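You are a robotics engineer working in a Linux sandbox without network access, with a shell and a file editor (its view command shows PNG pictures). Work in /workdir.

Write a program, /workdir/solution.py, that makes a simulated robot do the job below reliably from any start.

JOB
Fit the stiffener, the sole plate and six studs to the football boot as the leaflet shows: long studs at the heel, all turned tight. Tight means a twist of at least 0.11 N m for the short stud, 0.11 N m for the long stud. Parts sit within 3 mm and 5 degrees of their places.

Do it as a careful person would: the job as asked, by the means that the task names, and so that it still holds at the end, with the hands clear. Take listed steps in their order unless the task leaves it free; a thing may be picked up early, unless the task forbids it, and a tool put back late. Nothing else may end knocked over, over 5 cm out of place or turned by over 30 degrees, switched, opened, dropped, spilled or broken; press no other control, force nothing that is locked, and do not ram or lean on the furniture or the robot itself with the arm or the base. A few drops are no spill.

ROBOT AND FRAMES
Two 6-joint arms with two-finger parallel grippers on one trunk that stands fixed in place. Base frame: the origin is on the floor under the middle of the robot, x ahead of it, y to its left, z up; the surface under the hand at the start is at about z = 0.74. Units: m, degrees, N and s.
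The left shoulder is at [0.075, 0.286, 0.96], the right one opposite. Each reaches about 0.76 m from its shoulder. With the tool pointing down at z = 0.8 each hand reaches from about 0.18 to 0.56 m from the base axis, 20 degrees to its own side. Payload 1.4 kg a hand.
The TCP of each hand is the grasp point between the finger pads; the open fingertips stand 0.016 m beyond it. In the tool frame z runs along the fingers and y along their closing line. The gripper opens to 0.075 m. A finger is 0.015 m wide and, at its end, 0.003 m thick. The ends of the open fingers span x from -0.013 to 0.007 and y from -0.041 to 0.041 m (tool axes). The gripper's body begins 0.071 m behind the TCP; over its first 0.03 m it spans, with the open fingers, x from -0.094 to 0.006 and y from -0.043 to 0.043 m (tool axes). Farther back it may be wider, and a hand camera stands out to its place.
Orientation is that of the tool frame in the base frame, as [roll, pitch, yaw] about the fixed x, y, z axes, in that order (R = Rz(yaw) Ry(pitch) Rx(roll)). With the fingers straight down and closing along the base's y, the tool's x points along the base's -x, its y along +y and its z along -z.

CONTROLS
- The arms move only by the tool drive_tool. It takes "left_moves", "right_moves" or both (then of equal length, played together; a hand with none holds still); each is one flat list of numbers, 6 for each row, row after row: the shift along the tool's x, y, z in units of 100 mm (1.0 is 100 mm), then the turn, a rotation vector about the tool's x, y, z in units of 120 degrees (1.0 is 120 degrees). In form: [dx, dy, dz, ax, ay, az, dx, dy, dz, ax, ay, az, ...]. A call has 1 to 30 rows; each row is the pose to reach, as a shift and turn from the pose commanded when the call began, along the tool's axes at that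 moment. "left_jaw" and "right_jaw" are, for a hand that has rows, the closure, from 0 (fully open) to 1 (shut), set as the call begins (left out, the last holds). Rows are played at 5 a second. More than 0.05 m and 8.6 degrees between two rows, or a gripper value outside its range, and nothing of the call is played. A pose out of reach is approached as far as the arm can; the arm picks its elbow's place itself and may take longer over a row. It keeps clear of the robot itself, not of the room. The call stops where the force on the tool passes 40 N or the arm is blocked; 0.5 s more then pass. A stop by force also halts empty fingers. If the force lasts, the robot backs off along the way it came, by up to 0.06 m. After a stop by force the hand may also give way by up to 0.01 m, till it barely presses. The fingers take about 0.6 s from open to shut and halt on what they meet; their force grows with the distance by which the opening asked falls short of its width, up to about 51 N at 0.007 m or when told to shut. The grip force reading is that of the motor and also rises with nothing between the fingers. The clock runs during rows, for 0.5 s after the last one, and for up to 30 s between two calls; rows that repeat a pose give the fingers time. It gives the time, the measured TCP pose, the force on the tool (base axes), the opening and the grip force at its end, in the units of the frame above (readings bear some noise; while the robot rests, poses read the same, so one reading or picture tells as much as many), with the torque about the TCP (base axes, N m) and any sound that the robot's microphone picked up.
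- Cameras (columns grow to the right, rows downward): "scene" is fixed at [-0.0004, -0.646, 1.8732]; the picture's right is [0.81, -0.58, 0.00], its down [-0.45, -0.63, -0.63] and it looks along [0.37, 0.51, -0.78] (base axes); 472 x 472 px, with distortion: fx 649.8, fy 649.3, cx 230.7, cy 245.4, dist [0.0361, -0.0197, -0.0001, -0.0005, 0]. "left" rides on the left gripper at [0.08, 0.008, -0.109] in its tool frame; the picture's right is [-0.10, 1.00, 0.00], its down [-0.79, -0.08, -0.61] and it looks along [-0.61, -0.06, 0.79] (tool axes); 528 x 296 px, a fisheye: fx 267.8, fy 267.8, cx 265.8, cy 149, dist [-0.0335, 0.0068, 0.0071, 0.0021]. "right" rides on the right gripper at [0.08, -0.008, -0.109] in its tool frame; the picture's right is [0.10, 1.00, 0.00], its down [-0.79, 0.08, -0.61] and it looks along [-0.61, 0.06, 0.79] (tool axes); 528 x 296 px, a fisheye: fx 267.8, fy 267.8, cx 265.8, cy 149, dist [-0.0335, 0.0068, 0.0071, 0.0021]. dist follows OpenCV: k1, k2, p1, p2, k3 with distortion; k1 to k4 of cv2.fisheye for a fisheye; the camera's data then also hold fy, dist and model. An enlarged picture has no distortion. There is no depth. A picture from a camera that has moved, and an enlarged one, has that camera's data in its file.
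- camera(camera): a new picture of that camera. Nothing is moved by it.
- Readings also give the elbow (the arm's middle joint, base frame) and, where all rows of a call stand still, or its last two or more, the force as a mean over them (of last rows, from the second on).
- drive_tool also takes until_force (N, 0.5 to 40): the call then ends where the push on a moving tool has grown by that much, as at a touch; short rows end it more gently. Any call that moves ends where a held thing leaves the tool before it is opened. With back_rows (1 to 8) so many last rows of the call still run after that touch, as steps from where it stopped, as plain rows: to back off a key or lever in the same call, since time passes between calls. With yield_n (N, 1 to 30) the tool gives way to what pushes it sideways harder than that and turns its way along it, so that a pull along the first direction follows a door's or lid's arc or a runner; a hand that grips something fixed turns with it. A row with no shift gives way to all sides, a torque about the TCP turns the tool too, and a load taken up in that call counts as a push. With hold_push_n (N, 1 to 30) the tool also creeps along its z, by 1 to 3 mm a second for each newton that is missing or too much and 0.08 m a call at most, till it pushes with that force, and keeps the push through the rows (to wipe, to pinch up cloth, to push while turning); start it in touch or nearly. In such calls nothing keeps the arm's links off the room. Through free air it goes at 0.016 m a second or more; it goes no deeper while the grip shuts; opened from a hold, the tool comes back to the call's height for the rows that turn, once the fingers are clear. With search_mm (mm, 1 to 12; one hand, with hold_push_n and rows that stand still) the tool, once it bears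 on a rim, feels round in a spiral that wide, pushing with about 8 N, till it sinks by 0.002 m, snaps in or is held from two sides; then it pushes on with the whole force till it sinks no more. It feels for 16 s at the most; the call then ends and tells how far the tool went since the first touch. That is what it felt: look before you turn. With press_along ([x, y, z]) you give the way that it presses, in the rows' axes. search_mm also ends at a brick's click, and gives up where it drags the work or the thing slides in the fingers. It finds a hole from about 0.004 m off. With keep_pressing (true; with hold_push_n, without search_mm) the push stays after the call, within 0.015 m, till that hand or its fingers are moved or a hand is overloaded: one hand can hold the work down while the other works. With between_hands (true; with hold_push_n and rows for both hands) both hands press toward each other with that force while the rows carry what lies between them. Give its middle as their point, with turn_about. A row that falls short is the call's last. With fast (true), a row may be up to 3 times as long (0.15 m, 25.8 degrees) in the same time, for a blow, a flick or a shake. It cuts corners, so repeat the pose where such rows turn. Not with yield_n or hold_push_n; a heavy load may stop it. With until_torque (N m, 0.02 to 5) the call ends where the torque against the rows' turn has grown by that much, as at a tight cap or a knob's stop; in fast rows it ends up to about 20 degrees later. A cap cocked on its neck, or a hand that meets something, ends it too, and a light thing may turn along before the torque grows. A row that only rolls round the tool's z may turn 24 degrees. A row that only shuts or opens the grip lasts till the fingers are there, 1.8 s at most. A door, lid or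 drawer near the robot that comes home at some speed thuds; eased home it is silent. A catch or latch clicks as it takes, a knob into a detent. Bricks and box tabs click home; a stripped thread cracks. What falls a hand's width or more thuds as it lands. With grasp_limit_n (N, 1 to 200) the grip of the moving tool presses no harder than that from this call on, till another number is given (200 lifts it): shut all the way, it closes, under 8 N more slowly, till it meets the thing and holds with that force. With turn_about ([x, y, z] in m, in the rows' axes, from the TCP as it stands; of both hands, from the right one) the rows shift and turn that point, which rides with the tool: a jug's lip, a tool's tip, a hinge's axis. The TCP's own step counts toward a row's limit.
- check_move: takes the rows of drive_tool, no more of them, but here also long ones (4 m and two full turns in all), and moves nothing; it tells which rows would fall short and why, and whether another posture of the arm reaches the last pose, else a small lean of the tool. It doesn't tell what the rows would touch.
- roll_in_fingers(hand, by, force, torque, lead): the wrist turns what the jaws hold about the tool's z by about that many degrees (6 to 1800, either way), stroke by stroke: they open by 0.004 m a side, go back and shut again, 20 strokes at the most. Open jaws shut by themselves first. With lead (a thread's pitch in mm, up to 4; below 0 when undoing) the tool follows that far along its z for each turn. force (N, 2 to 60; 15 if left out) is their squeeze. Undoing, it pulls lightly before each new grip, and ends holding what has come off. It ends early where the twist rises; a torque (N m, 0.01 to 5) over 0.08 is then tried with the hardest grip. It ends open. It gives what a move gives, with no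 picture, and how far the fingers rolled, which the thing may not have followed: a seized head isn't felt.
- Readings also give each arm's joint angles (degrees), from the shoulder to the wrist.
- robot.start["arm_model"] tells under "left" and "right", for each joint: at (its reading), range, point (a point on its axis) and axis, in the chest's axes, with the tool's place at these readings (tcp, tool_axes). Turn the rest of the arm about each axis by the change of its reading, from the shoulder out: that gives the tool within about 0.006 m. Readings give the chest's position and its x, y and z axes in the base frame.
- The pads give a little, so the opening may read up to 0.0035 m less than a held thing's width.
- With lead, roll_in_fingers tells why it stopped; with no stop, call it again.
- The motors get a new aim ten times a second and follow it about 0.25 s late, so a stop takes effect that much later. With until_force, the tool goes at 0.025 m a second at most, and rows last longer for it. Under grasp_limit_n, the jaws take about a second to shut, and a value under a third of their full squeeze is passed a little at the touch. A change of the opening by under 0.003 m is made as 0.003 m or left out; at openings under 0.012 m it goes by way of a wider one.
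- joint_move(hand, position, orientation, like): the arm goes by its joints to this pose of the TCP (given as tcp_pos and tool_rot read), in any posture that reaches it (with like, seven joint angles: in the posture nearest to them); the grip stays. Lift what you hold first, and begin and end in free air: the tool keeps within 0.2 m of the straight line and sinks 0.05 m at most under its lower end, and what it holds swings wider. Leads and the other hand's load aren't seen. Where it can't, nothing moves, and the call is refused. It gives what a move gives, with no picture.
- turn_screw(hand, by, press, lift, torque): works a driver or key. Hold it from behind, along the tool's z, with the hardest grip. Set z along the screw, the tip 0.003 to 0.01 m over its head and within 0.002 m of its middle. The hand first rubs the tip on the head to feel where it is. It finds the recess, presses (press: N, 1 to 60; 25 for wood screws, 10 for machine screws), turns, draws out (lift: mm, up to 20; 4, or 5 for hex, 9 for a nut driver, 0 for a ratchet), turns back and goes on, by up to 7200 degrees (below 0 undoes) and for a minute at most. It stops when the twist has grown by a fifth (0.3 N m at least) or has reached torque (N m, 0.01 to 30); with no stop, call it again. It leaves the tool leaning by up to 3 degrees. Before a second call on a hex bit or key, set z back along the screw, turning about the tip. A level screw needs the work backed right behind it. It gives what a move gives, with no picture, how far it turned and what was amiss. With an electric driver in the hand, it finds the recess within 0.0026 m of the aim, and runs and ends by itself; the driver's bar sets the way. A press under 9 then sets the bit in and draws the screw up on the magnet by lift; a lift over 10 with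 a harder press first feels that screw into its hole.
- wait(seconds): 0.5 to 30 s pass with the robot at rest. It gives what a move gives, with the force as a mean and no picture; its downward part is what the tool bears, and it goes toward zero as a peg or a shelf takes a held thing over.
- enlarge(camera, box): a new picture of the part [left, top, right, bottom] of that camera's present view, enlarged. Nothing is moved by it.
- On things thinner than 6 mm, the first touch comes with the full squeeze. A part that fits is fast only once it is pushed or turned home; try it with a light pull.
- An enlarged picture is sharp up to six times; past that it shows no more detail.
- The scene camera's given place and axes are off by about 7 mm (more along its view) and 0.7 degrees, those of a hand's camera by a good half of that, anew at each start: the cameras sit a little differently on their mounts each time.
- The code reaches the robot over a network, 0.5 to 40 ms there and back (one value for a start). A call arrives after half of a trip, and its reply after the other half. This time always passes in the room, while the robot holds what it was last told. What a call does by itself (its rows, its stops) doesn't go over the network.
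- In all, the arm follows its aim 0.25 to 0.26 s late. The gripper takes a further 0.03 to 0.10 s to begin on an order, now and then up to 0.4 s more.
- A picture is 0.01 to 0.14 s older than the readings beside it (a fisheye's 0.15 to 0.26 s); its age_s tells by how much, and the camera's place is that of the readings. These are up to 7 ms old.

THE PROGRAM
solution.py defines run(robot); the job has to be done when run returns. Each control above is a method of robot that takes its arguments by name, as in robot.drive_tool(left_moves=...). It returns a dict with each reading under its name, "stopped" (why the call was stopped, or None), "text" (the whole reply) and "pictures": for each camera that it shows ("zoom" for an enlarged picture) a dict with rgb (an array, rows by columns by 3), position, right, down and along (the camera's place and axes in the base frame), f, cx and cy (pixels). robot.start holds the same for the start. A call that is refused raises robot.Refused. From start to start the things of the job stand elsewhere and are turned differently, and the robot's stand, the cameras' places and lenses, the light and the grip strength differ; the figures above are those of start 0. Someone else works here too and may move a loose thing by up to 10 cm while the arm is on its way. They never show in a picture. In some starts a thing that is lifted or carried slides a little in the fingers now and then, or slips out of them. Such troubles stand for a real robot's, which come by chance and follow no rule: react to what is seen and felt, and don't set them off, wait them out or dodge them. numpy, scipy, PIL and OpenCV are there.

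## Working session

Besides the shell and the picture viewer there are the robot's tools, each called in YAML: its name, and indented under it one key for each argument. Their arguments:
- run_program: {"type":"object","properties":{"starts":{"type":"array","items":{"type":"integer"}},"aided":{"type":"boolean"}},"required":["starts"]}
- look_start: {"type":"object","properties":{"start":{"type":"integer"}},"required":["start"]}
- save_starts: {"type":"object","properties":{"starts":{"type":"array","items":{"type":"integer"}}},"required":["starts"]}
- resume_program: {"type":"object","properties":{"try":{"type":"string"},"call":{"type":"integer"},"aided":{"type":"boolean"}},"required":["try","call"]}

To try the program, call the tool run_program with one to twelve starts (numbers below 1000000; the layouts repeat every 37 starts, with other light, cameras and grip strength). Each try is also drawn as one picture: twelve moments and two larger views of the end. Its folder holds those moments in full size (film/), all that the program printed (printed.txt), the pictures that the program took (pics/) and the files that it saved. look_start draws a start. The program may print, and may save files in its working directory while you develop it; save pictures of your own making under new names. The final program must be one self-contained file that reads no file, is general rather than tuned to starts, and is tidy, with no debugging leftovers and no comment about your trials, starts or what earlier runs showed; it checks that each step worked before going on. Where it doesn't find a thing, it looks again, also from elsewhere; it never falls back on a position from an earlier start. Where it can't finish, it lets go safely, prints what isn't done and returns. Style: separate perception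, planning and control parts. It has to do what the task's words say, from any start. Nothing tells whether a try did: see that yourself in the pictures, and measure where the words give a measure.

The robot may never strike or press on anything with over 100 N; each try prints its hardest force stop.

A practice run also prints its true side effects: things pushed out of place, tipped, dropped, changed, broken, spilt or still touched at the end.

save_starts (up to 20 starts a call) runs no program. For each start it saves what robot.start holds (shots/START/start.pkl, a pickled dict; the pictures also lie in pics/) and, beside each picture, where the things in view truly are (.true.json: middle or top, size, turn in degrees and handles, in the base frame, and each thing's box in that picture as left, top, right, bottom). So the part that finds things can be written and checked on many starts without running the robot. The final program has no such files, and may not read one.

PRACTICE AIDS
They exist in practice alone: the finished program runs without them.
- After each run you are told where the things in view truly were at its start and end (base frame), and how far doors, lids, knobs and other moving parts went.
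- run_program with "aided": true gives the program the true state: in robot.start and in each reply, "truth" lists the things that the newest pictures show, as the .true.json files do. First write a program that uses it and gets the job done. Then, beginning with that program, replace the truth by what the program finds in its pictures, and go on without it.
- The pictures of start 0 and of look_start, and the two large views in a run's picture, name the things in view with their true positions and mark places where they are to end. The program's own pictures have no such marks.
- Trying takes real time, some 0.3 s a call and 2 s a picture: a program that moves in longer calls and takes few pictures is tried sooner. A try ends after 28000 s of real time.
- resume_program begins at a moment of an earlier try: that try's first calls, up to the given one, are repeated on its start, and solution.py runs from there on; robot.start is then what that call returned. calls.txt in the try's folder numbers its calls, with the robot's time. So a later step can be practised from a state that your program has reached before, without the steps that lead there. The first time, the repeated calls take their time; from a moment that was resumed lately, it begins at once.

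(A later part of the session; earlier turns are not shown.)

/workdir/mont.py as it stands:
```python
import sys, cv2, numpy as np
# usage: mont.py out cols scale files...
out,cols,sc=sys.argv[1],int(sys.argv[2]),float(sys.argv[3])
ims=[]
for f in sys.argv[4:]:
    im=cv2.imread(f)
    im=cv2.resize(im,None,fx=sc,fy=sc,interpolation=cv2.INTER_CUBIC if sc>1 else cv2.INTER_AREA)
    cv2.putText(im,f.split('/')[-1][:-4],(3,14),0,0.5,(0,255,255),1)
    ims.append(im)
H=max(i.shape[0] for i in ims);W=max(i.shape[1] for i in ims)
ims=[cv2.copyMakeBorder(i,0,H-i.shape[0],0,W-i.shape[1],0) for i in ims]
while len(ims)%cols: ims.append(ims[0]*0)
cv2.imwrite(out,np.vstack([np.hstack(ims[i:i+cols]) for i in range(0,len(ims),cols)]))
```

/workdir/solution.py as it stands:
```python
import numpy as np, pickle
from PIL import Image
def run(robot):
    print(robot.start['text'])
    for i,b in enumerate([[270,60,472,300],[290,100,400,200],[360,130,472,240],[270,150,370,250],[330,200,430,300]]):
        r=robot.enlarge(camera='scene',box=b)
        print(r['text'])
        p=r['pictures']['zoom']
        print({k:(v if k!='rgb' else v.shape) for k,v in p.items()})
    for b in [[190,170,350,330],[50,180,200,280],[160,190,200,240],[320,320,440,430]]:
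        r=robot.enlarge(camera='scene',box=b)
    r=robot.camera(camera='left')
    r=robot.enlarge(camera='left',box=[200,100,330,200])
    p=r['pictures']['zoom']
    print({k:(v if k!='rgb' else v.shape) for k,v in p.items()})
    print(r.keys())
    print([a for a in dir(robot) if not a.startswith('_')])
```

View /workdir/v/a.png

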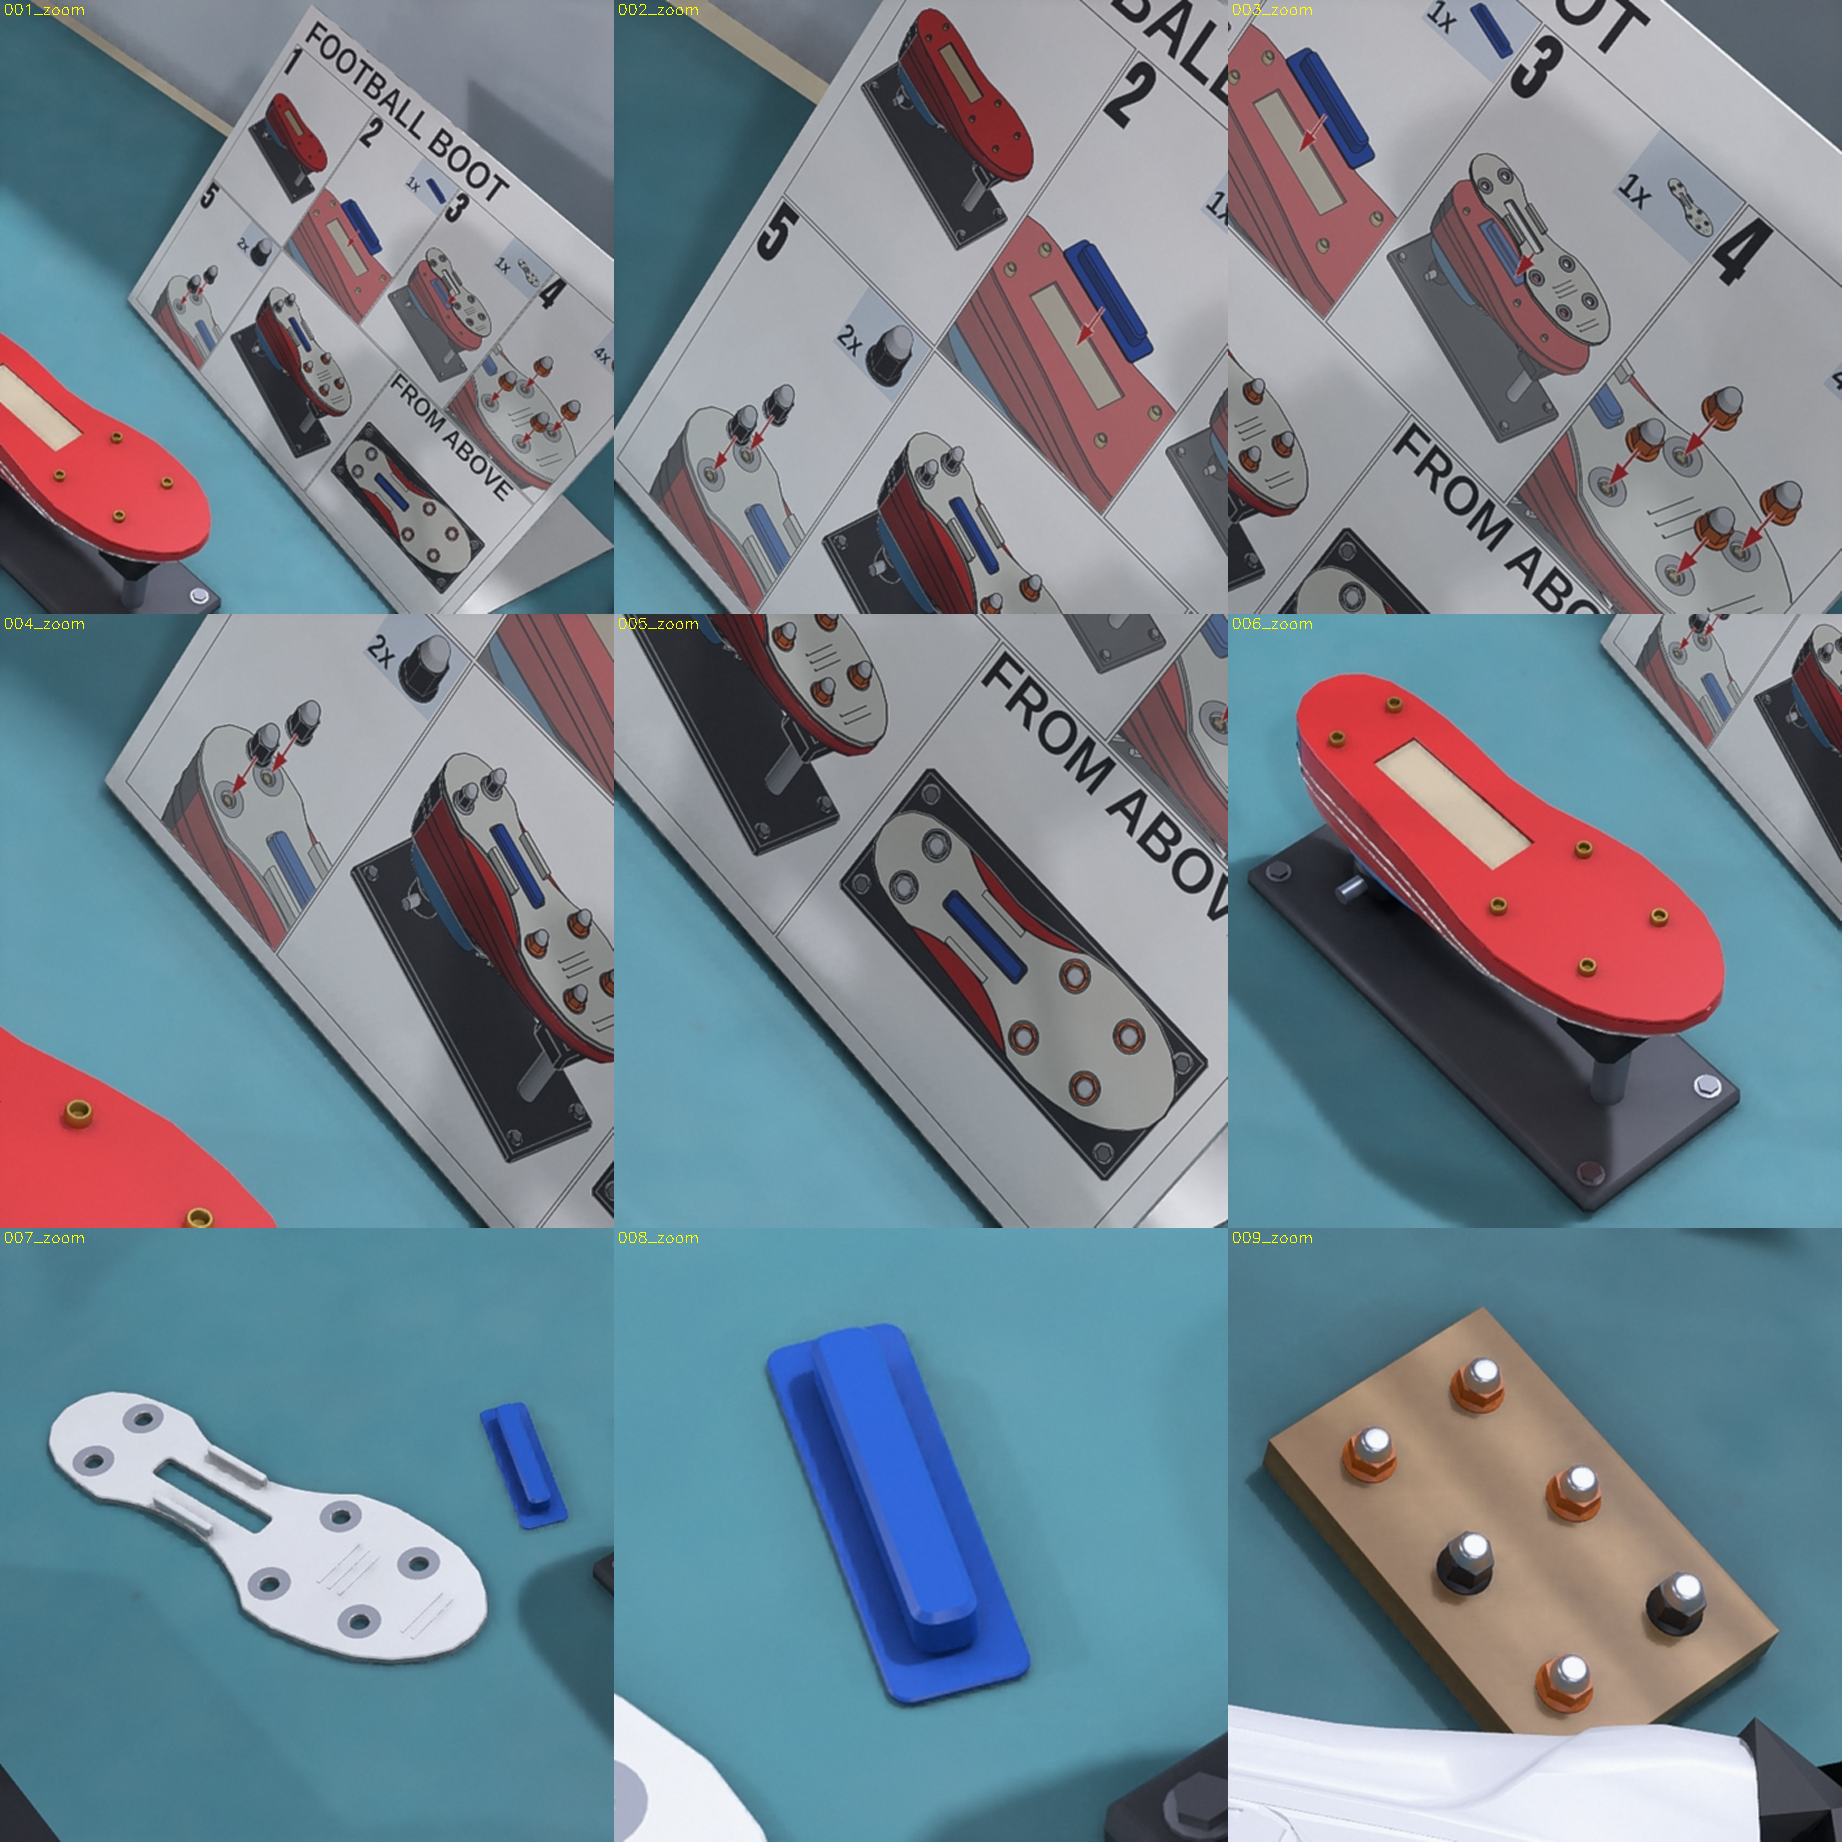

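```bash
cd /workdir; cat > devlib.py <<'E'
import numpy as np, cv2, json, pickle
def loadpic(path):
    p=json.load(open(path[:-4]+'.json'))
    for k in ('position','right','down','along','dist'):
        if k in p: p[k]=np.array(p[k],float)
    p['rgb']=cv2.imread(path)[...,::-1].copy()
    return p
def Rcam(p):
    R=np.array([p['right'],p['down'],p['along']]).T
    U,_,V=np.linalg.svd(R); return U@V
def unproj(p,uv):
    uv=np.asarray(uv,float).reshape(-1,1,2)
    K=np.array([[p['f'],0,p['cx']],[0,p.get('fy',p['f']),p['cy']],[0,0,1]])
    m=p.get('model')
    if m=='fisheye': n=cv2.fisheye.undistortPoints(uv,K,np.array(p['dist'],float))
    elif m: n=cv2.undistortPoints(uv,K,np.array(p['dist'],float))
    else: n=cv2.undistortPoints(uv,K,None)
    n=n.reshape(-1,2); d=np.c_[n,np.ones(len(n))]
    return d/np.linalg.norm(d,axis=1)[:,None]
def onplane(p,uv,z):
    d=unproj(p,uv)@Rcam(p).T
    return p['position']+d*((z-p['position'][2])/d[:,2])[:,None]
def projc(p,X):
    X=np.asarray(X,float).reshape(-1,1,3)
    K=np.array([[p['f'],0,p['cx']],[0,p.get('fy',p['f']),p['cy']],[0,0,1]])
    m=p.get('model'); z=np.zeros(3)
    if m=='fisheye': return cv2.fisheye.projectPoints(X,z,z,K,np.array(p['dist'],float))[0].reshape(-1,2)
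    return cv2.projectPoints(X,z,z,K,np.array(p['dist'],float) if m else None)[0].reshape(-1,2)
def proj(p,X):
    return projc(p,(np.asarray(X,float).reshape(-1,3)-p['position'])@Rcam(p))
E
python3 -c "
from devlib import *
p=loadpic('runs/003_start1/pics/006_zoom.png')
uv=(np.array([[1394,705],[1337,738],[1583,849],[1498,905],[1659,915],[1587,966]])-[1228,614])/1.3
p2=loadpic('runs/003_start1/pics/007_zoom.png')
uv2=(np.array([[143,1418],[94,1461],[341,1516],[269,1584],[418,1563],[359,1622]])-[0,1228])/1.3
Q=onplane(p2,uv2,0.743);print(Q.round(4), np.linalg.norm(Q[0]-Q[4]),np.linalg.norm(Q[1]-Q[5]))
for z in [0.84,0.86,0.88,0.9]:
    P=onplane(p,uv,z); print(z,P.round(3).tolist(),np.linalg.norm(P[0]-P[4]),np.linalg.norm(P[1]-P[5]))
import json
for s in range(37):
    d=pickle.load(open(f'shots/{s}/start.pkl','rb'))
    p=d['pictures']['scene']; im=p['rgb'].astype(int)
    m=((im[...,0]-im[...,1]>90)&(im[...,0]-im[...,2]>70)).astype(np.uint8)
    n,l,st,c=cv2.connectedComponentsWithStats(m)
    k=1+np.argmax(st[1:,4]); v,u=np.nonzero(l==k)
    P=onplane(p,np.c_[u,v],0.87)
    r=cv2.minAreaRect(P[:,:2].astype(np.float32))
    T={}
    for c in ['scene','left','right']:
        for t in json.load(open(f'shots/{s}/pics/000_{c}.true.json'))['things']:
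            T[t['name']]=(t['centre'][:2],t['yaw'])
    print(s,p['position'].round(2),p['f'],np.round(r[0],3),np.round(r[1],3),round(r[2]),T.get('stiffener'),T.get('sole plate'),T.get('stud block'), d['chest position'], d['arm_model']['left']['point'][0])
"

```

```text
[[0.3517 0.3816 0.743 ]
 [0.3149 0.3714 0.743 ]
 [0.394  0.2529 0.743 ]
 [0.3394 0.2386 0.743 ]
 [0.4062 0.2003 0.743 ]
 [0.3605 0.1879 0.743 ]] 0.18930400257143157 0.18907646275844647
0.84 [[0.559, 0.115, 0.84], [0.521, 0.116, 0.84], [0.567, -0.023, 0.84], [0.51, -0.022, 0.84], [0.566, -0.078, 0.84], [0.517, -0.078, 0.84]] 0.19313447727706906 0.19413138668374588
0.86 [[0.547, 0.1, 0.86], [0.509, 0.101, 0.86], [0.554, -0.035, 0.86], [0.498, -0.034, 0.86], [0.553, -0.088, 0.86], [0.506, -0.088, 0.86]] 0.188649757033784 0.18962351749336523
0.88 [[0.534, 0.086, 0.88], [0.498, 0.087, 0.88], [0.541, -0.046, 0.88], [0.487, -0.045, 0.88], [0.541, -0.098, 0.88], [0.494, -0.098, 0.88]] 0.1841650367904991 0.18511564830298444
0.9 [[0.522, 0.071, 0.9], [0.486, 0.072, 0.9], [0.529, -0.057, 0.9], [0.476, -0.056, 0.9], [0.528, -0.109, 0.9], [0.483, -0.108, 0.9]] 0.17968031654721392 0.1806077791126038
0 [-0.   -0.65  1.87] 649.8 [ 0.559 -0.039] [0.195 0.096] 68 ([0.663, 0.283], -58.0) ([0.46, 0.34], -82.0) ([0.404, -0.254], -78.0) [0.0001, -0.0001, 0.9602] [0.06, 0.3, -0.0409]
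1 [ 0.02 -0.51  1.7 ] 582.9 [ 0.513 -0.009] [0.095 0.275] 5 ([0.495, 0.224], -111.0) ([0.362, 0.278], -75.0) None [0.0001, -0.0, 0.9598] [0.06, 0.3, -0.0409]
2 [ 0.   -0.67  1.86] 649.8 [ 0.575 -0.092] [0.108 0.029] 72 ([0.572, 0.264], -93.0) ([0.428, 0.278], -82.0) ([0.464, -0.272], -78.0) [0.0, 0.0, 0.9599] [0.06, 0.3, -0.0409]
3 [ 0.26 -0.52  1.66] 480.6 [0.526 0.004] [0.097 0.269] 6 ([0.665, 0.186], -79.0) ([0.412, 0.257], -75.0) ([0.4, -0.264], -63.0) [-0.0001, -0.0001, 0.96] [0.06, 0.3, -0.0409]
4 [ 0.17 -0.76  2.  ] 649.8 [ 0.52  -0.019] [0.094 0.274] 5 ([0.556, 0.262], -128.0) ([0.397, 0.315], -92.0) ([0.505, -0.243], -118.0) [0.0, 0.0001, 0.96] [0.06, 0.3, -0.0409]
5 [ 0.32 -0.65  1.46] 439.9 [ 0.515 -0.018] [0.095 0.278] 4 ([0.649, 0.33], -83.0) ([0.454, 0.279], -84.0) ([0.391, -0.223], -60.0) [-0.0001, 0.0001, 0.96] [0.06, 0.3, -0.0409]
6 [ 0.21 -0.57  1.54] 516.9 [0.512 0.005] [0.096 0.282] 6 ([0.574, 0.193], -98.0) ([0.439, 0.285], -77.0) ([0.391, -0.228], -120.0) [0.0, 0.0001, 0.9601] [0.06, 0.3, -0.0409]
7 [ 0.27 -0.7   1.64] 553.2 [0.518 0.003] [0.095 0.281] 6 ([0.548, 0.345], -112.0) ([0.401, 0.257], -85.0) ([0.479, -0.311], -95.0) [-0.0001, -0.0001, 0.96] [0.06, 0.3, -0.0409]
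8 [ 0.05 -0.72  1.15] 606.6 [ 0.494 -0.044] [0.092 0.268] 7 ([0.709, 0.302], -94.0) ([0.421, 0.273], -79.0) ([0.512, -0.285], -82.0) [0.0001, 0.0, 0.96] [0.06, 0.3, -0.0409]
9 [ 0.22 -0.6   1.39] 476.4 [ 0.524 -0.007] [0.284 0.101] 89 ([0.622, 0.188], -101.0) ([0.376, 0.23], -85.0) ([0.4, -0.182], -90.0) [0.0, -0.0, 0.9599] [0.06, 0.3, -0.0409]
10 [-0.21  1.42  1.36] 649.8 [0.487 0.111] [0.106 0.355] 10 ([0.539, 0.307], -94.0) ([0.391, 0.196], -113.0) ([0.474, -0.308], -96.0) [-0.0, 0.0, 0.9598] [0.06, 0.3, -0.0409]
11 [ 0.26 -0.71  1.63] 592.3 [ 0.519 -0.023] [0.093 0.272] 6 ([0.657, 0.21], -107.0) ([0.394, 0.275], -88.0) ([0.487, -0.313], -77.0) [0.0003, -0.0, 0.9601] [0.06, 0.3, -0.0409]
12 [ 0.05 -0.5   1.71] 649.8 [ 0.523 -0.031] [0.097 0.272] 6 ([0.565, 0.259], -120.0) ([0.411, 0.323], -67.0) None [-0.0001, -0.0002, 0.9599] [0.06, 0.3, -0.0409]
13 [0.26 0.55 1.69] 518.1 [ 0.526 -0.006] [0.092 0.272] 6 ([0.658, 0.292], -120.0) ([0.456, 0.281], -92.0) ([0.507, -0.254], -96.0) [0.0001, -0.0001, 0.9602] [0.06, 0.3, -0.0409]
14 [-0.09  0.53  1.97] 570.5 [ 0.519 -0.016] [0.094 0.236] 5 ([0.646, 0.278], -72.0) ([0.375, 0.227], -104.0) ([0.458, -0.293], -87.0) [-0.0001, -0.0, 0.9601] [0.06, 0.3, -0.0409]
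15 [ 0.08 -0.66  1.83] 649.8 [ 0.519 -0.031] [0.096 0.209] 7 None ([0.397, 0.293], -64.0) ([0.412, -0.173], -69.0) [0.0001, -0.0001, 0.9599] [0.06, 0.3, -0.0409]
16 [0.29 0.76 1.54] 497.3 [0.522 0.009] [0.092 0.269] 6 ([0.671, 0.322], -74.0) ([0.375, 0.257], -79.0) ([0.384, -0.161], -56.0) [-0.0, -0.0001, 0.9602] [0.06, 0.3, -0.0409]
17 [0.25 0.63 1.59] 469.0 [0.525 0.009] [0.097 0.279] 6 ([0.7, 0.251], -114.0) ([0.478, 0.3], -102.0) ([0.51, -0.258], -90.0) [-0.0, 0.0001, 0.9601] [0.06, 0.3, -0.0409]
18 [-0.1   1.05  1.44] 649.8 [0.493 0.119] [0.077 0.182] 54 ([0.6, 0.3], -96.0) ([0.462, 0.28], -115.0) ([0.478, -0.309], -56.0) [0.0, -0.0001, 0.96] [0.06, 0.3, -0.0409]
19 [0.33 0.81 1.46] 452.2 [0.529 0.037] [0.089 0.263] 5 ([0.597, 0.203], -78.0) ([0.426, 0.332], -109.0) ([0.408, -0.183], -76.0) [0.0001, 0.0002, 0.9601] [0.06, 0.3, -0.0409]
20 [0.15 0.09 1.82] 478.2 [0.528 0.003] [0.071 0.27 ] 1 ([0.597, 0.186], -106.0) ([0.452, 0.31], -68.0) ([0.468, -0.306], -60.0) [-0.0, -0.0, 0.96] [0.06, 0.3, -0.0409]
21 [ 0.28 -0.44  1.64] 482.9 [ 0.53  -0.011] [0.096 0.277] 6 ([0.563, 0.313], -108.0) ([0.432, 0.203], -103.0) ([0.413, -0.217], -63.0) [-0.0002, 0.0001, 0.9602] [0.06, 0.3, -0.0409]
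22 [-0.14 -1.12  1.96] 649.8 [ 0.583 -0.084] [0.13  0.093] 44 ([0.648, 0.287], -105.0) ([0.492, 0.318], -80.0) ([0.456, -0.298], -60.0) [0.0002, 0.0001, 0.96] [0.06, 0.3, -0.0409]
23 [ 0.2  -0.18  1.87] 554.7 [0.537 0.008] [0.247 0.088] 86 ([0.642, 0.217], -72.0) ([0.424, 0.234], -114.0) None [0.0, -0.0001, 0.96] [0.06, 0.3, -0.0409]
24 [ 0.31 -0.55  1.62] 470.9 [ 0.548 -0.087] [0.107 0.096] 27 ([0.699, 0.304], -117.0) ([0.458, 0.272], -103.0) ([0.487, -0.289], -58.0) [0.0002, -0.0001, 0.9599] [0.06, 0.3, -0.0409]
25 [ 0.33 -0.65  1.7 ] 598.6 [ 0.526 -0.019] [0.094 0.277] 5 ([0.736, 0.27], -101.0) ([0.506, 0.331], -89.0) None [-0.0, 0.0001, 0.96] [0.06, 0.3, -0.0409]
26 [-0.2  -0.56  1.83] 649.8 [0.522 0.056] [0.087 0.157] 1 ([0.555, 0.275], -109.0) ([0.425, 0.299], -105.0) ([0.415, -0.286], -123.0) [-0.0, -0.0, 0.96] [0.06, 0.3, -0.0409]
27 [ 0.42 -0.85  1.43] 649.8 [ 0.516 -0.023] [0.094 0.28 ] 6 ([0.523, 0.22], -98.0) ([0.412, 0.314], -97.0) ([0.456, -0.21], -56.0) [-0.0001, -0.0, 0.9601] [0.06, 0.3, -0.0409]
28 [-0.25  0.48  1.88] 649.8 [0.547 0.033] [0.025 0.134] 8 ([0.58, 0.29], -76.0) ([0.39, 0.186], -70.0) ([0.449, -0.195], -53.0) [0.0001, 0.0001, 0.9599] [0.06, 0.3, -0.0409]
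29 [0.14 0.75 1.54] 545.8 [0.532 0.009] [0.094 0.276] 7 ([0.642, 0.294], -124.0) ([0.483, 0.286], -82.0) ([0.397, -0.15], -53.0) [-0.0002, 0.0, 0.96] [0.06, 0.3, -0.0409]
30 [-0.   -0.08  2.19] 649.8 [0.513 0.01 ] [0.261 0.085] 87 ([0.566, 0.336], -75.0) ([0.382, 0.299], -64.0) ([0.387, -0.161], -121.0) [-0.0, -0.0001, 0.9601] [0.06, 0.3, -0.0409]
31 [ 0.07 -0.15  1.82] 598.4 [0.52  0.024] [0.193 0.079] 86 ([0.626, 0.314], -84.0) ([0.466, 0.276], -107.0) ([0.453, -0.254], -112.0) [-0.0001, -0.0002, 0.9602] [0.06, 0.3, -0.0409]
32 [ 0.22 -0.43  1.68] 480.1 [ 0.538 -0.067] [0.095 0.165] 11 ([0.583, 0.3], -107.0) ([0.389, 0.283], -112.0) ([0.429, -0.227], -51.0) [0.0, -0.0, 0.9601] [0.06, 0.3, -0.0409]
33 [ 0.12 -0.97  1.62] 649.8 [ 0.527 -0.009] [0.272 0.092] 89 ([0.612, 0.308], -71.0) ([0.373, 0.293], -80.0) ([0.403, -0.285], -86.0) [-0.0002, -0.0001, 0.9602] [0.06, 0.3, -0.0409]
34 [-0.14 -0.97  1.27] 649.8 [ 0.561 -0.013] [0.291 0.113] 89 ([0.566, 0.344], -127.0) ([0.39, 0.169], -117.0) ([0.417, -0.219], -92.0) [-0.0001, 0.0001, 0.96] [0.06, 0.3, -0.0409]
35 [0.28 0.06 1.89] 496.1 [ 0.534 -0.008] [0.089 0.269] 5 ([0.665, 0.306], -78.0) ([0.448, 0.287], -71.0) ([0.54, -0.287], -57.0) [-0.0, -0.0, 0.9601] [0.06, 0.3, -0.0409]
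36 [ 0.16 -0.52  1.71] 635.3 [0.504 0.001] [0.094 0.274] 6 ([0.521, 0.285], -123.0) ([0.382, 0.214], -103.0) ([0.473, -0.238], -115.0) [-0.0001, 0.0002, 0.96] [0.06, 0.3, -0.0409]
```

```bash
cd /workdir; cat > base0.py <<'E'
import numpy as np, pickle, time, json
from scipy.spatial.transform import Rotation as Rot
LOG=[]
def rot_of(rpy): return Rot.from_euler('xyz',rpy,degrees=True).as_matrix()
def rv(v): return Rot.from_rotvec(v).as_matrix()
def tool(head,pitch,roll=0):
    # head: direction (deg) the fingers lean to; pitch lean
    return rv([0,0,np.radians(head)])@rv([0,-np.radians(pitch),0])@rv([np.radians(roll),0,0])@np.diag([-1.,1,-1])
class Hand:
    def __init__(s,robot,side):
        s.robot=robot; s.side=side; s.take(robot.start); s.cp=s.p.copy(); s.cR=s.R.copy()
    def take(s,r):
        s.r=r; s.p=np.array(r[s.side+'_tcp_pos']); s.R=rot_of(r[s.side+'_tool_rot']); s.q=np.array(r[s.side+'_joint angles'])
    def go(s,p,R,jaw=None,step=0.04,astep=7,hold=0,**kw):
        p=np.array(p,float)
        while True:
            d=s.cR.T@(p-s.cp); w=Rot.from_matrix(s.cR.T@R).as_rotvec()
            n=int(max(1,np.ceil(np.linalg.norm(d)/step),np.ceil(np.degrees(np.linalg.norm(w))/astep)))
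            m=min(n,30-hold)
            rows=[np.r_[d*k/n*10,np.degrees(w)*k/n/120] for k in range(1,m+1)]
            rows+= [rows[-1]]*hold
            a={s.side+'_moves':[float(x) for x in np.ravel(rows)]}
            if jaw is not None: a[s.side+'_jaw']=jaw
            t0=time.time()
            r=s.robot.drive_tool(**a,**kw); s.take(r)
            s.cp=s.cp+s.cR@d*m/n; s.cR=s.cR@rv(w*m/n)
            LOG.append(dict(side=s.side,cp=s.cp.copy(),cR=s.cR.copy(),r={k:v for k,v in r.items() if k!='pictures'}))
            e=(s.p-s.cp)*1000; ew=np.degrees(Rot.from_matrix(s.R@s.cR.T).as_rotvec())
            print(s.side,'t',r['t'],'real %.1f'%(time.time()-t0),'p',s.p,'err',e.round(1),ew.round(1),'F',r[s.side+'_force'],r[s.side+'_moment'],'q',s.q,r['stopped'],list(r['pictures']))
            if m==n or r['stopped']: return r
E
cat base0.py > solution.py; cat >> solution.py <<'E'
def run(robot):
    L=Hand(robot,'left'); Rr=Hand(robot,'right')
    r=L.go([0.36,0.33,0.90],tool(0,-25)); print(r['text']); print(r.keys())
    robot.camera(camera='left')
    r=Rr.go([0.47,-0.12,0.98],tool(25,0))
    t0=time.time();robot.camera(camera='right');print('pic',time.time()-t0)
    r=Rr.go([0.47,-0.06,0.95],tool(25,10))
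    robot.camera(camera='right')
    robot.enlarge(camera='right',box=[200,100,330,200])
    for k in range(6):
        Rr.go(Rr.cp+[0.001,0,0],Rr.cR)
    for k in range(6):
        Rr.go(Rr.cp+[0,0.001,0],Rr.cR)
    for k in range(6):
        Rr.go(Rr.cp+[0,0,0.001],Rr.cR)
    for k in range(8):
        Rr.go(Rr.cp+[0,0,-0.001],Rr.cR)
    r=robot.wait(seconds=2); print(r['text'])
    Rr.go([0.53,-0.06,0.92],tool(25,40))
    robot.camera(camera='right')
    Rr.go(Rr.cp,Rr.cR,jaw=0.8,hold=4)
    robot.camera(camera='right')
    robot.camera(camera='scene')
    L.go([0.40,0.15,0.92],tool(-60,-10))
    robot.camera(camera='left')
    print(robot.check_move(right_moves=[0,0,3,0,0,0])['text'])
    pickle.dump(LOG,open('log.pkl','wb'))
E
```

```text
(no output)
```

run_program:
  starts: [1]
  aided: true

```text
start 1: the program ran to its end; ended at 32 s after 42 calls; force stops 0; side effects: none; picture: runs/004_start1/film.png
truly, at the start (base frame, m): stiffener middle [0.495, 0.224, 0.746], turned -111.0 degrees; sole plate middle [0.362, 0.278, 0.746], turned -75.0 degrees; short stud middle [0.51, -0.268, 0.763], turned -97.0 degrees; short stud middle [0.499, -0.367, 0.763], turned -97.0 degrees; short stud middle [0.56, -0.274, 0.763], turned -97.0 degrees; short stud middle [0.554, -0.323, 0.763], turned -97.0 degrees; long stud middle [0.505, -0.317, 0.765], turned -97.0 degrees; long stud middle [0.548, -0.373, 0.765], turned -97.0 degrees
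truly, at the end (base frame, m): stiffener middle [0.495, 0.224, 0.746], turned -111.0 degrees; sole plate middle [0.362, 0.278, 0.746], turned -75.0 degrees; short stud middle [0.51, -0.268, 0.763], turned -97.0 degrees; short stud middle [0.499, -0.367, 0.763], turned -97.0 degrees; short stud middle [0.56, -0.274, 0.763], turned -97.0 degrees; short stud middle [0.554, -0.323, 0.763], turned -97.0 degrees; long stud middle [0.505, -0.317, 0.765], turned -97.0 degrees; long stud middle [0.548, -0.373, 0.765], turned -97.0 degrees; stud block middle [0.529, -0.32, 0.749], turned -97.0 degrees; leaflet middle [0.81, -0.075, 0.873], turned -101.0 degrees
46.4 -79.1   8. ] [ 0.6 -0.1 -4.7] F [-4.1, -2.3, -2.1] [0.07, -0.04, 0.08] q [24.  30.5  0.  69.  70.2 90.2  3.7] None []
right t 20.3 real 0.4 p [ 0.4295 -0.1333  0.962 ] err [-46.5 -79.3   9. ] [ 0.6 -0.1 -4.7] F [-1.4, -0.6, -1.4] [0.01, 0.01, 0.05] q [23.9 30.4  0.  69.1 70.1 90.2  3.7] None []
right t 21.0 real 0.3 p [ 0.4295 -0.1334  0.9619] err [-46.5 -79.4   9.9] [ 0.6 -0.1 -4.7] F [-0.2, -0.5, 0.2] [0.03, 0.06, 0.05] q [23.9 30.4  0.  69.1 70.1 90.2  3.7] None []
right t 21.7 real 0.6 p [ 0.4295 -0.1332  0.9619] err [-46.5 -79.2  10.9] [ 0.6 -0.1 -4.7] F [-0.2, -0.7, 0.2] [0.01, 0.05, 0.06] q [23.9 30.4  0.  69.1 70.1 90.2  3.7] None []
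right t 22.5 real 0.4 p [ 0.4295 -0.1333  0.9619] err [-46.5 -79.3  11.9] [ 0.6 -0.1 -4.7] F [2.1, 1.0, 2.6] [-0.01, 0.1, 0.03] q [23.9 30.4  0.  69.2 70.1 90.2  3.7] None []
right t 23.2 real 0.4 p [ 0.4297 -0.1331  0.9619] err [-46.3 -79.1  12.9] [ 0.6 -0.2 -4.7] F [0.8, -0.4, 2.1] [-0.01, 0.09, 0.04] q [24.  30.4  0.  69.2 70.  90.2  3.7] None []
right t 23.9 real 0.4 p [ 0.4301 -0.133   0.9617] err [-45.9 -79.   13.7] [ 0.7 -0.4 -4.7] F [0.9, 0.1, 2.4] [0.04, 0.11, 0.06] q [24.  30.4  0.  69.2 69.8 90.2  3.7] None []
t: 26.4
left_tcp_pos: [0.3601, 0.3276, 0.8986]
left_tool_rot: [-179.8, -24.2, -179.8]
left_force: [-6.3, -1.2, -1.0]
left_mean force: [-6.07, -1.18, -1.04]
left_moment: [0.0, -0.11, 0.07]
left_finger_gap: 0.075
left_grip_force: 0.1
left_joint angles: [-4.0, 41.3, 0.0, 75.9, 87.0, 91.4, -3.5]
left_elbow: [0.2539, 0.3128, 1.158]
right_tcp_pos: [0.4302, -0.133, 0.9617]
right_tool_rot: [179.5, 10.6, -159.8]
right_force: [1.9, 0.1, 2.2]
right_mean force: [1.36, 0.17, 2.27]
right_moment: [0.02, 0.07, 0.02]
right_finger_gap: 0.075
right_grip_force: 0.1
right_joint angles: [24.0, 30.4, 0.0, 69.2, 69.8, 90.2, 3.7]
right_elbow: [0.1999, -0.2381, 1.188]
chest position: [0.0001, -0.0, 0.9598]
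chest axes: [[1.0, 0.0, 0.0], [0.0, 1.0, 0.0], [0.0, 0.0, 1.0]]
right t 28.0 real 0.9 p [ 0.4742 -0.1457  0.9145] err [-55.8 -85.7  -5.5] [-1.1  3.7 -5.6] F [5.9, 3.3, 0.7] [0.0, 0.08, -0.06] q [ 20.5  16.7   0.  105.2  21.8  90.3   1.1] None []
right t 29.9 real 0.9 p [ 0.4824 -0.1426  0.9205] err [-47.6 -82.6   0.5] [-0.4  1.3 -5.2] F [4.0, 2.4, -0.4] [-0.01, 0.06, -0.04] q [ 20.5  16.5   0.  105.2  19.6  90.3   0.6] None []
left t 32.4 real 1.2 p [0.3922 0.1501 0.9157] err [-7.8  0.1 -4.3] [0.3 1.8 1.3] F [-2.4, 1.9, -2.5] [-0.04, 0.09, 0.09] q [ 29.5  40.8   0.   66.8  82.9  94.2 -28.9] None []
every row is in reach
```

```bash
cd /workdir; cut -c1-260 runs/004_start1/printed.txt | head -70; ls runs/004_start1 runs/004_start1/pics; python3 mont.py v/a.png 3 1.2 runs/004_start1/pics/0[0-9][1-9]*.png runs/004_start1/pics/0[1-9]0*.png
```

```text
left t 1.4 real 0.7 p [0.3619 0.3272 0.8951] err [ 1.9 -2.8 -4.9] [-0.1 -1.5  0.5] F [-5.6, -1.5, -2.5] [-0.02, -0.03, 0.09] q [-4.  41.2  0.  76.4 85.8 91.3 -3.2] None []
t: 1.4
left_tcp_pos: [0.3619, 0.3272, 0.8951]
left_tool_rot: [-179.9, -23.5, -179.5]
left_force: [-5.6, -1.5, -2.5]
left_moment: [-0.02, -0.03, 0.09]
left_finger_gap: 0.075
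left_grip_force: 0.0
left_joint angles: [-4.0, 41.2, 0.0, 76.4, 85.8, 91.3, -3.2]
left_elbow: [0.2539, 0.3129, 1.1579]
right_tcp_pos: [0.221, -0.5096, 1.0192]
right_tool_rot: [-179.7, 0.1, 179.4]
right_force: [0.4, -0.9, 1.1]
right_moment: [-0.02, 0.01, -0.06]
right_finger_gap: 0.075
right_grip_force: 0.1
right_joint angles: [-45.6, 5.0, 0.0, 90.4, 84.4, 90.1, -45.0]
right_elbow: [0.0898, -0.3312, 1.223]
left joints allow a turn about the tool's z of: [110.0, -120.0]
chest position: [0.0002, -0.0, 0.9598]
chest axes: [[1.0, 0.0, -0.0001], [0.0, 1.0, 0.0], [0.0001, 0.0, 1.0]]
dict_keys(['stopped', 'text', 't', 'left_tcp_pos', 'left_tool_rot', 'left_force', 'left_moment', 'left_finger_gap', 'left_grip_force', 'left_joint angles', 'left_elbow', 'right_tcp_pos', 'right_tool_rot', 'right_force', 'right_moment', 'right_finger_gap', 'rig
right t 3.9 real 1.2 p [ 0.4203 -0.1983  0.9888] err [-49.7 -78.3   8.8] [ 0.8 -1.  -4.3] F [-6.1, -2.4, -3.5] [0.03, -0.07, 0.04] q [16.1 33.5  0.  58.9 86.4 89.6 -4.5] None []
pic 0.8417403697967529
right t 4.9 real 0.5 p [ 0.4172 -0.14    0.9497] err [-52.8 -80.   -0.3] [-0.8  3.2 -3.8] F [7.6, 3.5, 2.2] [-0.04, 0.04, 0.07] q [23.7 30.7  0.  71.6 71.  89.8  2.6] None []
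right t 5.7 real 0.4 p [ 0.4237 -0.137   0.9513] err [-47.3 -77.    1.3] [ 0.1  1.3 -4.5] F [4.4, 1.5, 0.7] [0.02, 0.07, 0.05] q [23.8 30.2  0.  71.9 69.1 89.9  3.3] None []
right t 6.4 real 0.5 p [ 0.4239 -0.1372  0.9513] err [-48.1 -77.2   1.3] [ 0.1  1.3 -4.5] F [2.7, 1.0, 0.9] [0.02, 0.09, 0.06] q [23.7 30.3  0.  71.8 69.1 89.9  3.3] None []
right t 7.1 real 0.4 p [ 0.4239 -0.1372  0.9514] err [-49.1 -77.2   1.4] [ 0.1  1.3 -4.5] F [0.7, 0.6, -0.5] [0.0, 0.09, 0.05] q [23.7 30.3  0.  71.8 69.1 89.9  3.3] None []
right t 7.8 real 0.4 p [ 0.424  -0.1373  0.9513] err [-50.  -77.3   1.3] [ 0.1  1.3 -4.5] F [0.1, 0.6, -1.6] [0.04, 0.08, 0.01] q [23.7 30.3  0.  71.8 69.1 89.9  3.3] None []
right t 8.6 real 0.4 p [ 0.424  -0.1373  0.9514] err [-51.  -77.3   1.4] [ 0.1  1.3 -4.5] F [-1.2, 0.5, -1.6] [0.03, 0.06, -0.01] q [23.7 30.3  0.  71.7 69.1 89.9  3.3] None []
right t 9.3 real 0.4 p [ 0.4242 -0.1373  0.9513] err [-51.8 -77.3   1.3] [ 0.1  1.3 -4.5] F [-3.4, -2.3, -2.6] [0.03, -0.01, 0.02] q [23.7 30.4  0.  71.6 69.2 89.9  3.3] None []
right t 10.0 real 0.4 p [ 0.4245 -0.1374  0.9516] err [-51.5 -78.4   1.6] [ 0.1  1.2 -4.6] F [-3.5, -0.5, -2.2] [0.01, 0.03, 0.06] q [23.7 30.3  0.  71.6 69.2 89.9  3.3] None []
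right t 10.8 real 0.4 p [ 0.4246 -0.1371  0.9518] err [-51.4 -79.1   1.8] [ 0.1  1.2 -4.6] F [-3.1, -1.0, -2.7] [0.05, 0.02, 0.02] q [23.7 30.4  0.  71.5 69.2 89.9  3.3] None []
right t 11.5 real 0.6 p [ 0.4256 -0.1364  0.9532] err [-50.4 -79.4   3.2] [ 0.2  1.  -4.5] F [-4.1, -1.6, -2.7] [0.07, 0.01, 0.09] q [23.7 30.4  0.  71.2 69.2 89.9  3.3] None []
right t 12.2 real 0.3 p [ 0.4255 -0.1356  0.9532] err [-50.5 -79.6   3.2] [ 0.2  1.  -4.5] F [-5.0, -2.6, -2.6] [0.03, 0.04, 0.09] q [23.8 30.4  0.  71.2 69.2 89.9  3.4] None []
right t 13.0 real 0.3 p [ 0.4255 -0.1355  0.9532] err [-50.5 -80.5   3.2] [ 0.2  1.  -4.5] F [-4.6, -2.2, -2.9] [0.06, 0.03, 0.06] q [23.8 30.4  0.  71.2 69.2 89.9  3.4] None []
right t 13.7 real 0.4 p [ 0.427  -0.1342  0.9552] err [-49.  -80.2   5.2] [ 0.5  0.6 -4.6] F [-4.4, -2.1, -2.6] [0.08, 0.01, 0.05] q [23.9 30.4  0.  70.7 69.2 89.9  3.6] None []
right t 14.4 real 0.4 p [ 0.4271 -0.1343  0.9552] err [-48.9 -80.3   4.2] [ 0.5  0.6 -4.6] F [-5.6, -1.8, -2.7] [0.05, -0.02, 0.07] q [23.9 30.4  0.  70.7 69.2 89.9  3.6] None []
right t 15.2 real 0.4 p [ 0.4294 -0.1326  0.9582] err [-46.6 -78.6   6.2] [ 0.8 -0.  -4.7] F [-5.8, -2.5, -2.7] [0.07, -0.01, 0.08] q [23.9 30.4  0.  70.  69.3 90.   3.7] None []
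right t 15.9 real 0.4 p [ 0.4307 -0.1327  0.961 ] err [-45.3 -78.7   8. ] [ 0.8 -0.3 -4.7] F [-6.2, -3.1, -3.0] [0.08, -0.03, 0.05] q [23.9 30.5  0.  69.3 69.6 90.1  3.7] None []
right t 16.6 real 0.6 p [ 0.4302 -0.1327  0.9616] err [-45.8 -78.7   7.6] [ 0.7 -0.4 -4.7] F [-5.0, -2.8, -3.1] [0.06, -0.06, 0.08] q [24.  30.5  0.  69.1 69.9 90.1  3.7] None []
right t 17.4 real 0.4 p [ 0.4298 -0.1329  0.9617] err [-46.2 -78.9   6.7] [ 0.6 -0.3 -4.7] F [-4.5, -2.3, -1.9] [0.06, -0.03, 0.02] q [24.  30.5  0.  69.1 69.9 90.2  3.7] None []
right t 18.1 real 0.4 p [ 0.4295 -0.1331  0.9617] err [-46.5 -79.1   5.7] [ 0.6 -0.1 -4.7] F [-5.5, -2.7, -2.8] [0.07, -0.01, 0.05] q [24.  30.5  0.  69.1 70.1 90.2  3.7] None []
right t 18.8 real 0.4 p [ 0.4296 -0.1331  0.962 ] err [-46.4 -79.1   7. ] [ 0.6 -0.1 -4.7] F [-4.7, -3.5, -3.0] [0.1, -0.03, 0.06] q [24.  30.5  0.  69.  70.2 90.2  3.7] None []
right t 19.5 real 0.4 p [ 0.4296 -0.1331  0.962 ] err [-46.4 -79.1   8. ] [ 0.6 -0.1 -4.7] F [-4.1, -2.3, -2.1] [0.07, -0.04, 0.08] q [24.  30.5  0.  69.  70.2 90.2  3.7] None []
right t 20.3 real 0.4 p [ 0.4295 -0.1333  0.962 ] err [-46.5 -79.3   9. ] [ 0.6 -0.1 -4.7] F [-1.4, -0.6, -1.4] [0.01, 0.01, 0.05] q [23.9 30.4  0.  69.1 70.1 90.2  3.7] None []
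right t 21.0 real 0.3 p [ 0.4295 -0.1334  0.9619] err [-46.5 -79.4   9.9] [ 0.6 -0.1 -4.7] F [-0.2, -0.5, 0.2] [0.03, 0.06, 0.05] q [23.9 30.4  0.  69.1 70.1 90.2  3.7] None []
right t 21.7 real 0.6 p [ 0.4295 -0.1332  0.9619] err [-46.5 -79.2  10.9] [ 0.6 -0.1 -4.7] F [-0.2, -0.7, 0.2] [0.01, 0.05, 0.06] q [23.9 30.4  0.  69.1 70.1 90.2  3.7] None []
right t 22.5 real 0.4 p [ 0.4295 -0.1333  0.9619] err [-46.5 -79.3  11.9] [ 0.6 -0.1 -4.7] F [2.1, 1.0, 2.6] [-0.01, 0.1, 0.03] q [23.9 30.4  0.  69.2 70.1 90.2  3.7] None []
right t 23.2 real 0.4 p [ 0.4297 -0.1331  0.9619] err [-46.3 -79.1  12.9] [ 0.6 -0.2 -4.7] F [0.8, -0.4, 2.1] [-0.01, 0.09, 0.04] q [24.  30.4  0.  69.2 70.  90.2  3.7] None []
right t 23.9 real 0.4 p [ 0.4301 -0.133   0.9617] err [-45.9 -79.   13.7] [ 0.7 -0.4 -4.7] F [0.9, 0.1, 2.4] [0.04, 0.11, 0.06] q [24.  30.4  0.  69.2 69.8 90.2  3.7] None []
t: 26.4
left_tcp_pos: [0.3601, 0.3276, 0.8986]
left_tool_rot: [-179.8, -24.2, -179.8]
left_force: [-6.3, -1.2, -1.0]
left_mean force: [-6.07, -1.18, -1.04]
left_moment: [0.0, -0.11, 0.07]
left_finger_gap: 0.075
left_grip_force: 0.1
left_joint angles: [-4.0, 41.3, 0.0, 75.9, 87.0, 91.4, -3.5]
left_elbow: [0.2539, 0.3128, 1.158]
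right_tcp_pos: [0.4302, -0.133, 0.9617]
right_tool_rot: [179.5, 10.6, -159.8]
right_force: [1.9, 0.1, 2.2]
right_mean force: [1.36, 0.17, 2.27]
right_moment: [0.02, 0.07, 0.02]
right_finger_gap: 0.075
right_grip_force: 0.1
right_joint angles: [24.0, 30.4, 0.0, 69.2, 69.8, 90.2, 3.7]
right_elbow: [0.1999, -0.2381, 1.188]
runs/004_start1:
calls.txt
film
film.png
log.pkl
pics
printed.txt
solution.py

runs/004_start1/pics:
000_left.json
000_left.png
000_right.json
000_right.png
000_scene.json
000_scene.png
002_left.json
002_left.png
004_right.json
004_right.png
006_right.json
006_right.png
007_zoom.json
007_zoom.png
041_right.json
041_right.png
043_right.json
043_right.png
044_scene.json
044_scene.png
046_left.json
046_left.png[ WARN:0@0.062] global loadsave.cpp:275 findDecoder imread_('runs/004_start1/pics/0[1-9]0*.png'): can't open/read file: check file path/integrity
Traceback (most recent call last):
  File "/workdir/mont.py", line 7, in <module>
    im=cv2.resize(im,None,fx=sc,fy=sc,interpolation=cv2.INTER_CUBIC if sc>1 else cv2.INTER_AREA)
cv2.error: OpenCV(4.12.0) /io/opencv/modules/imgproc/src/resize.cpp:4208: error: (-215:Assertion failed) !ssize.empty() in function 'resize'
```

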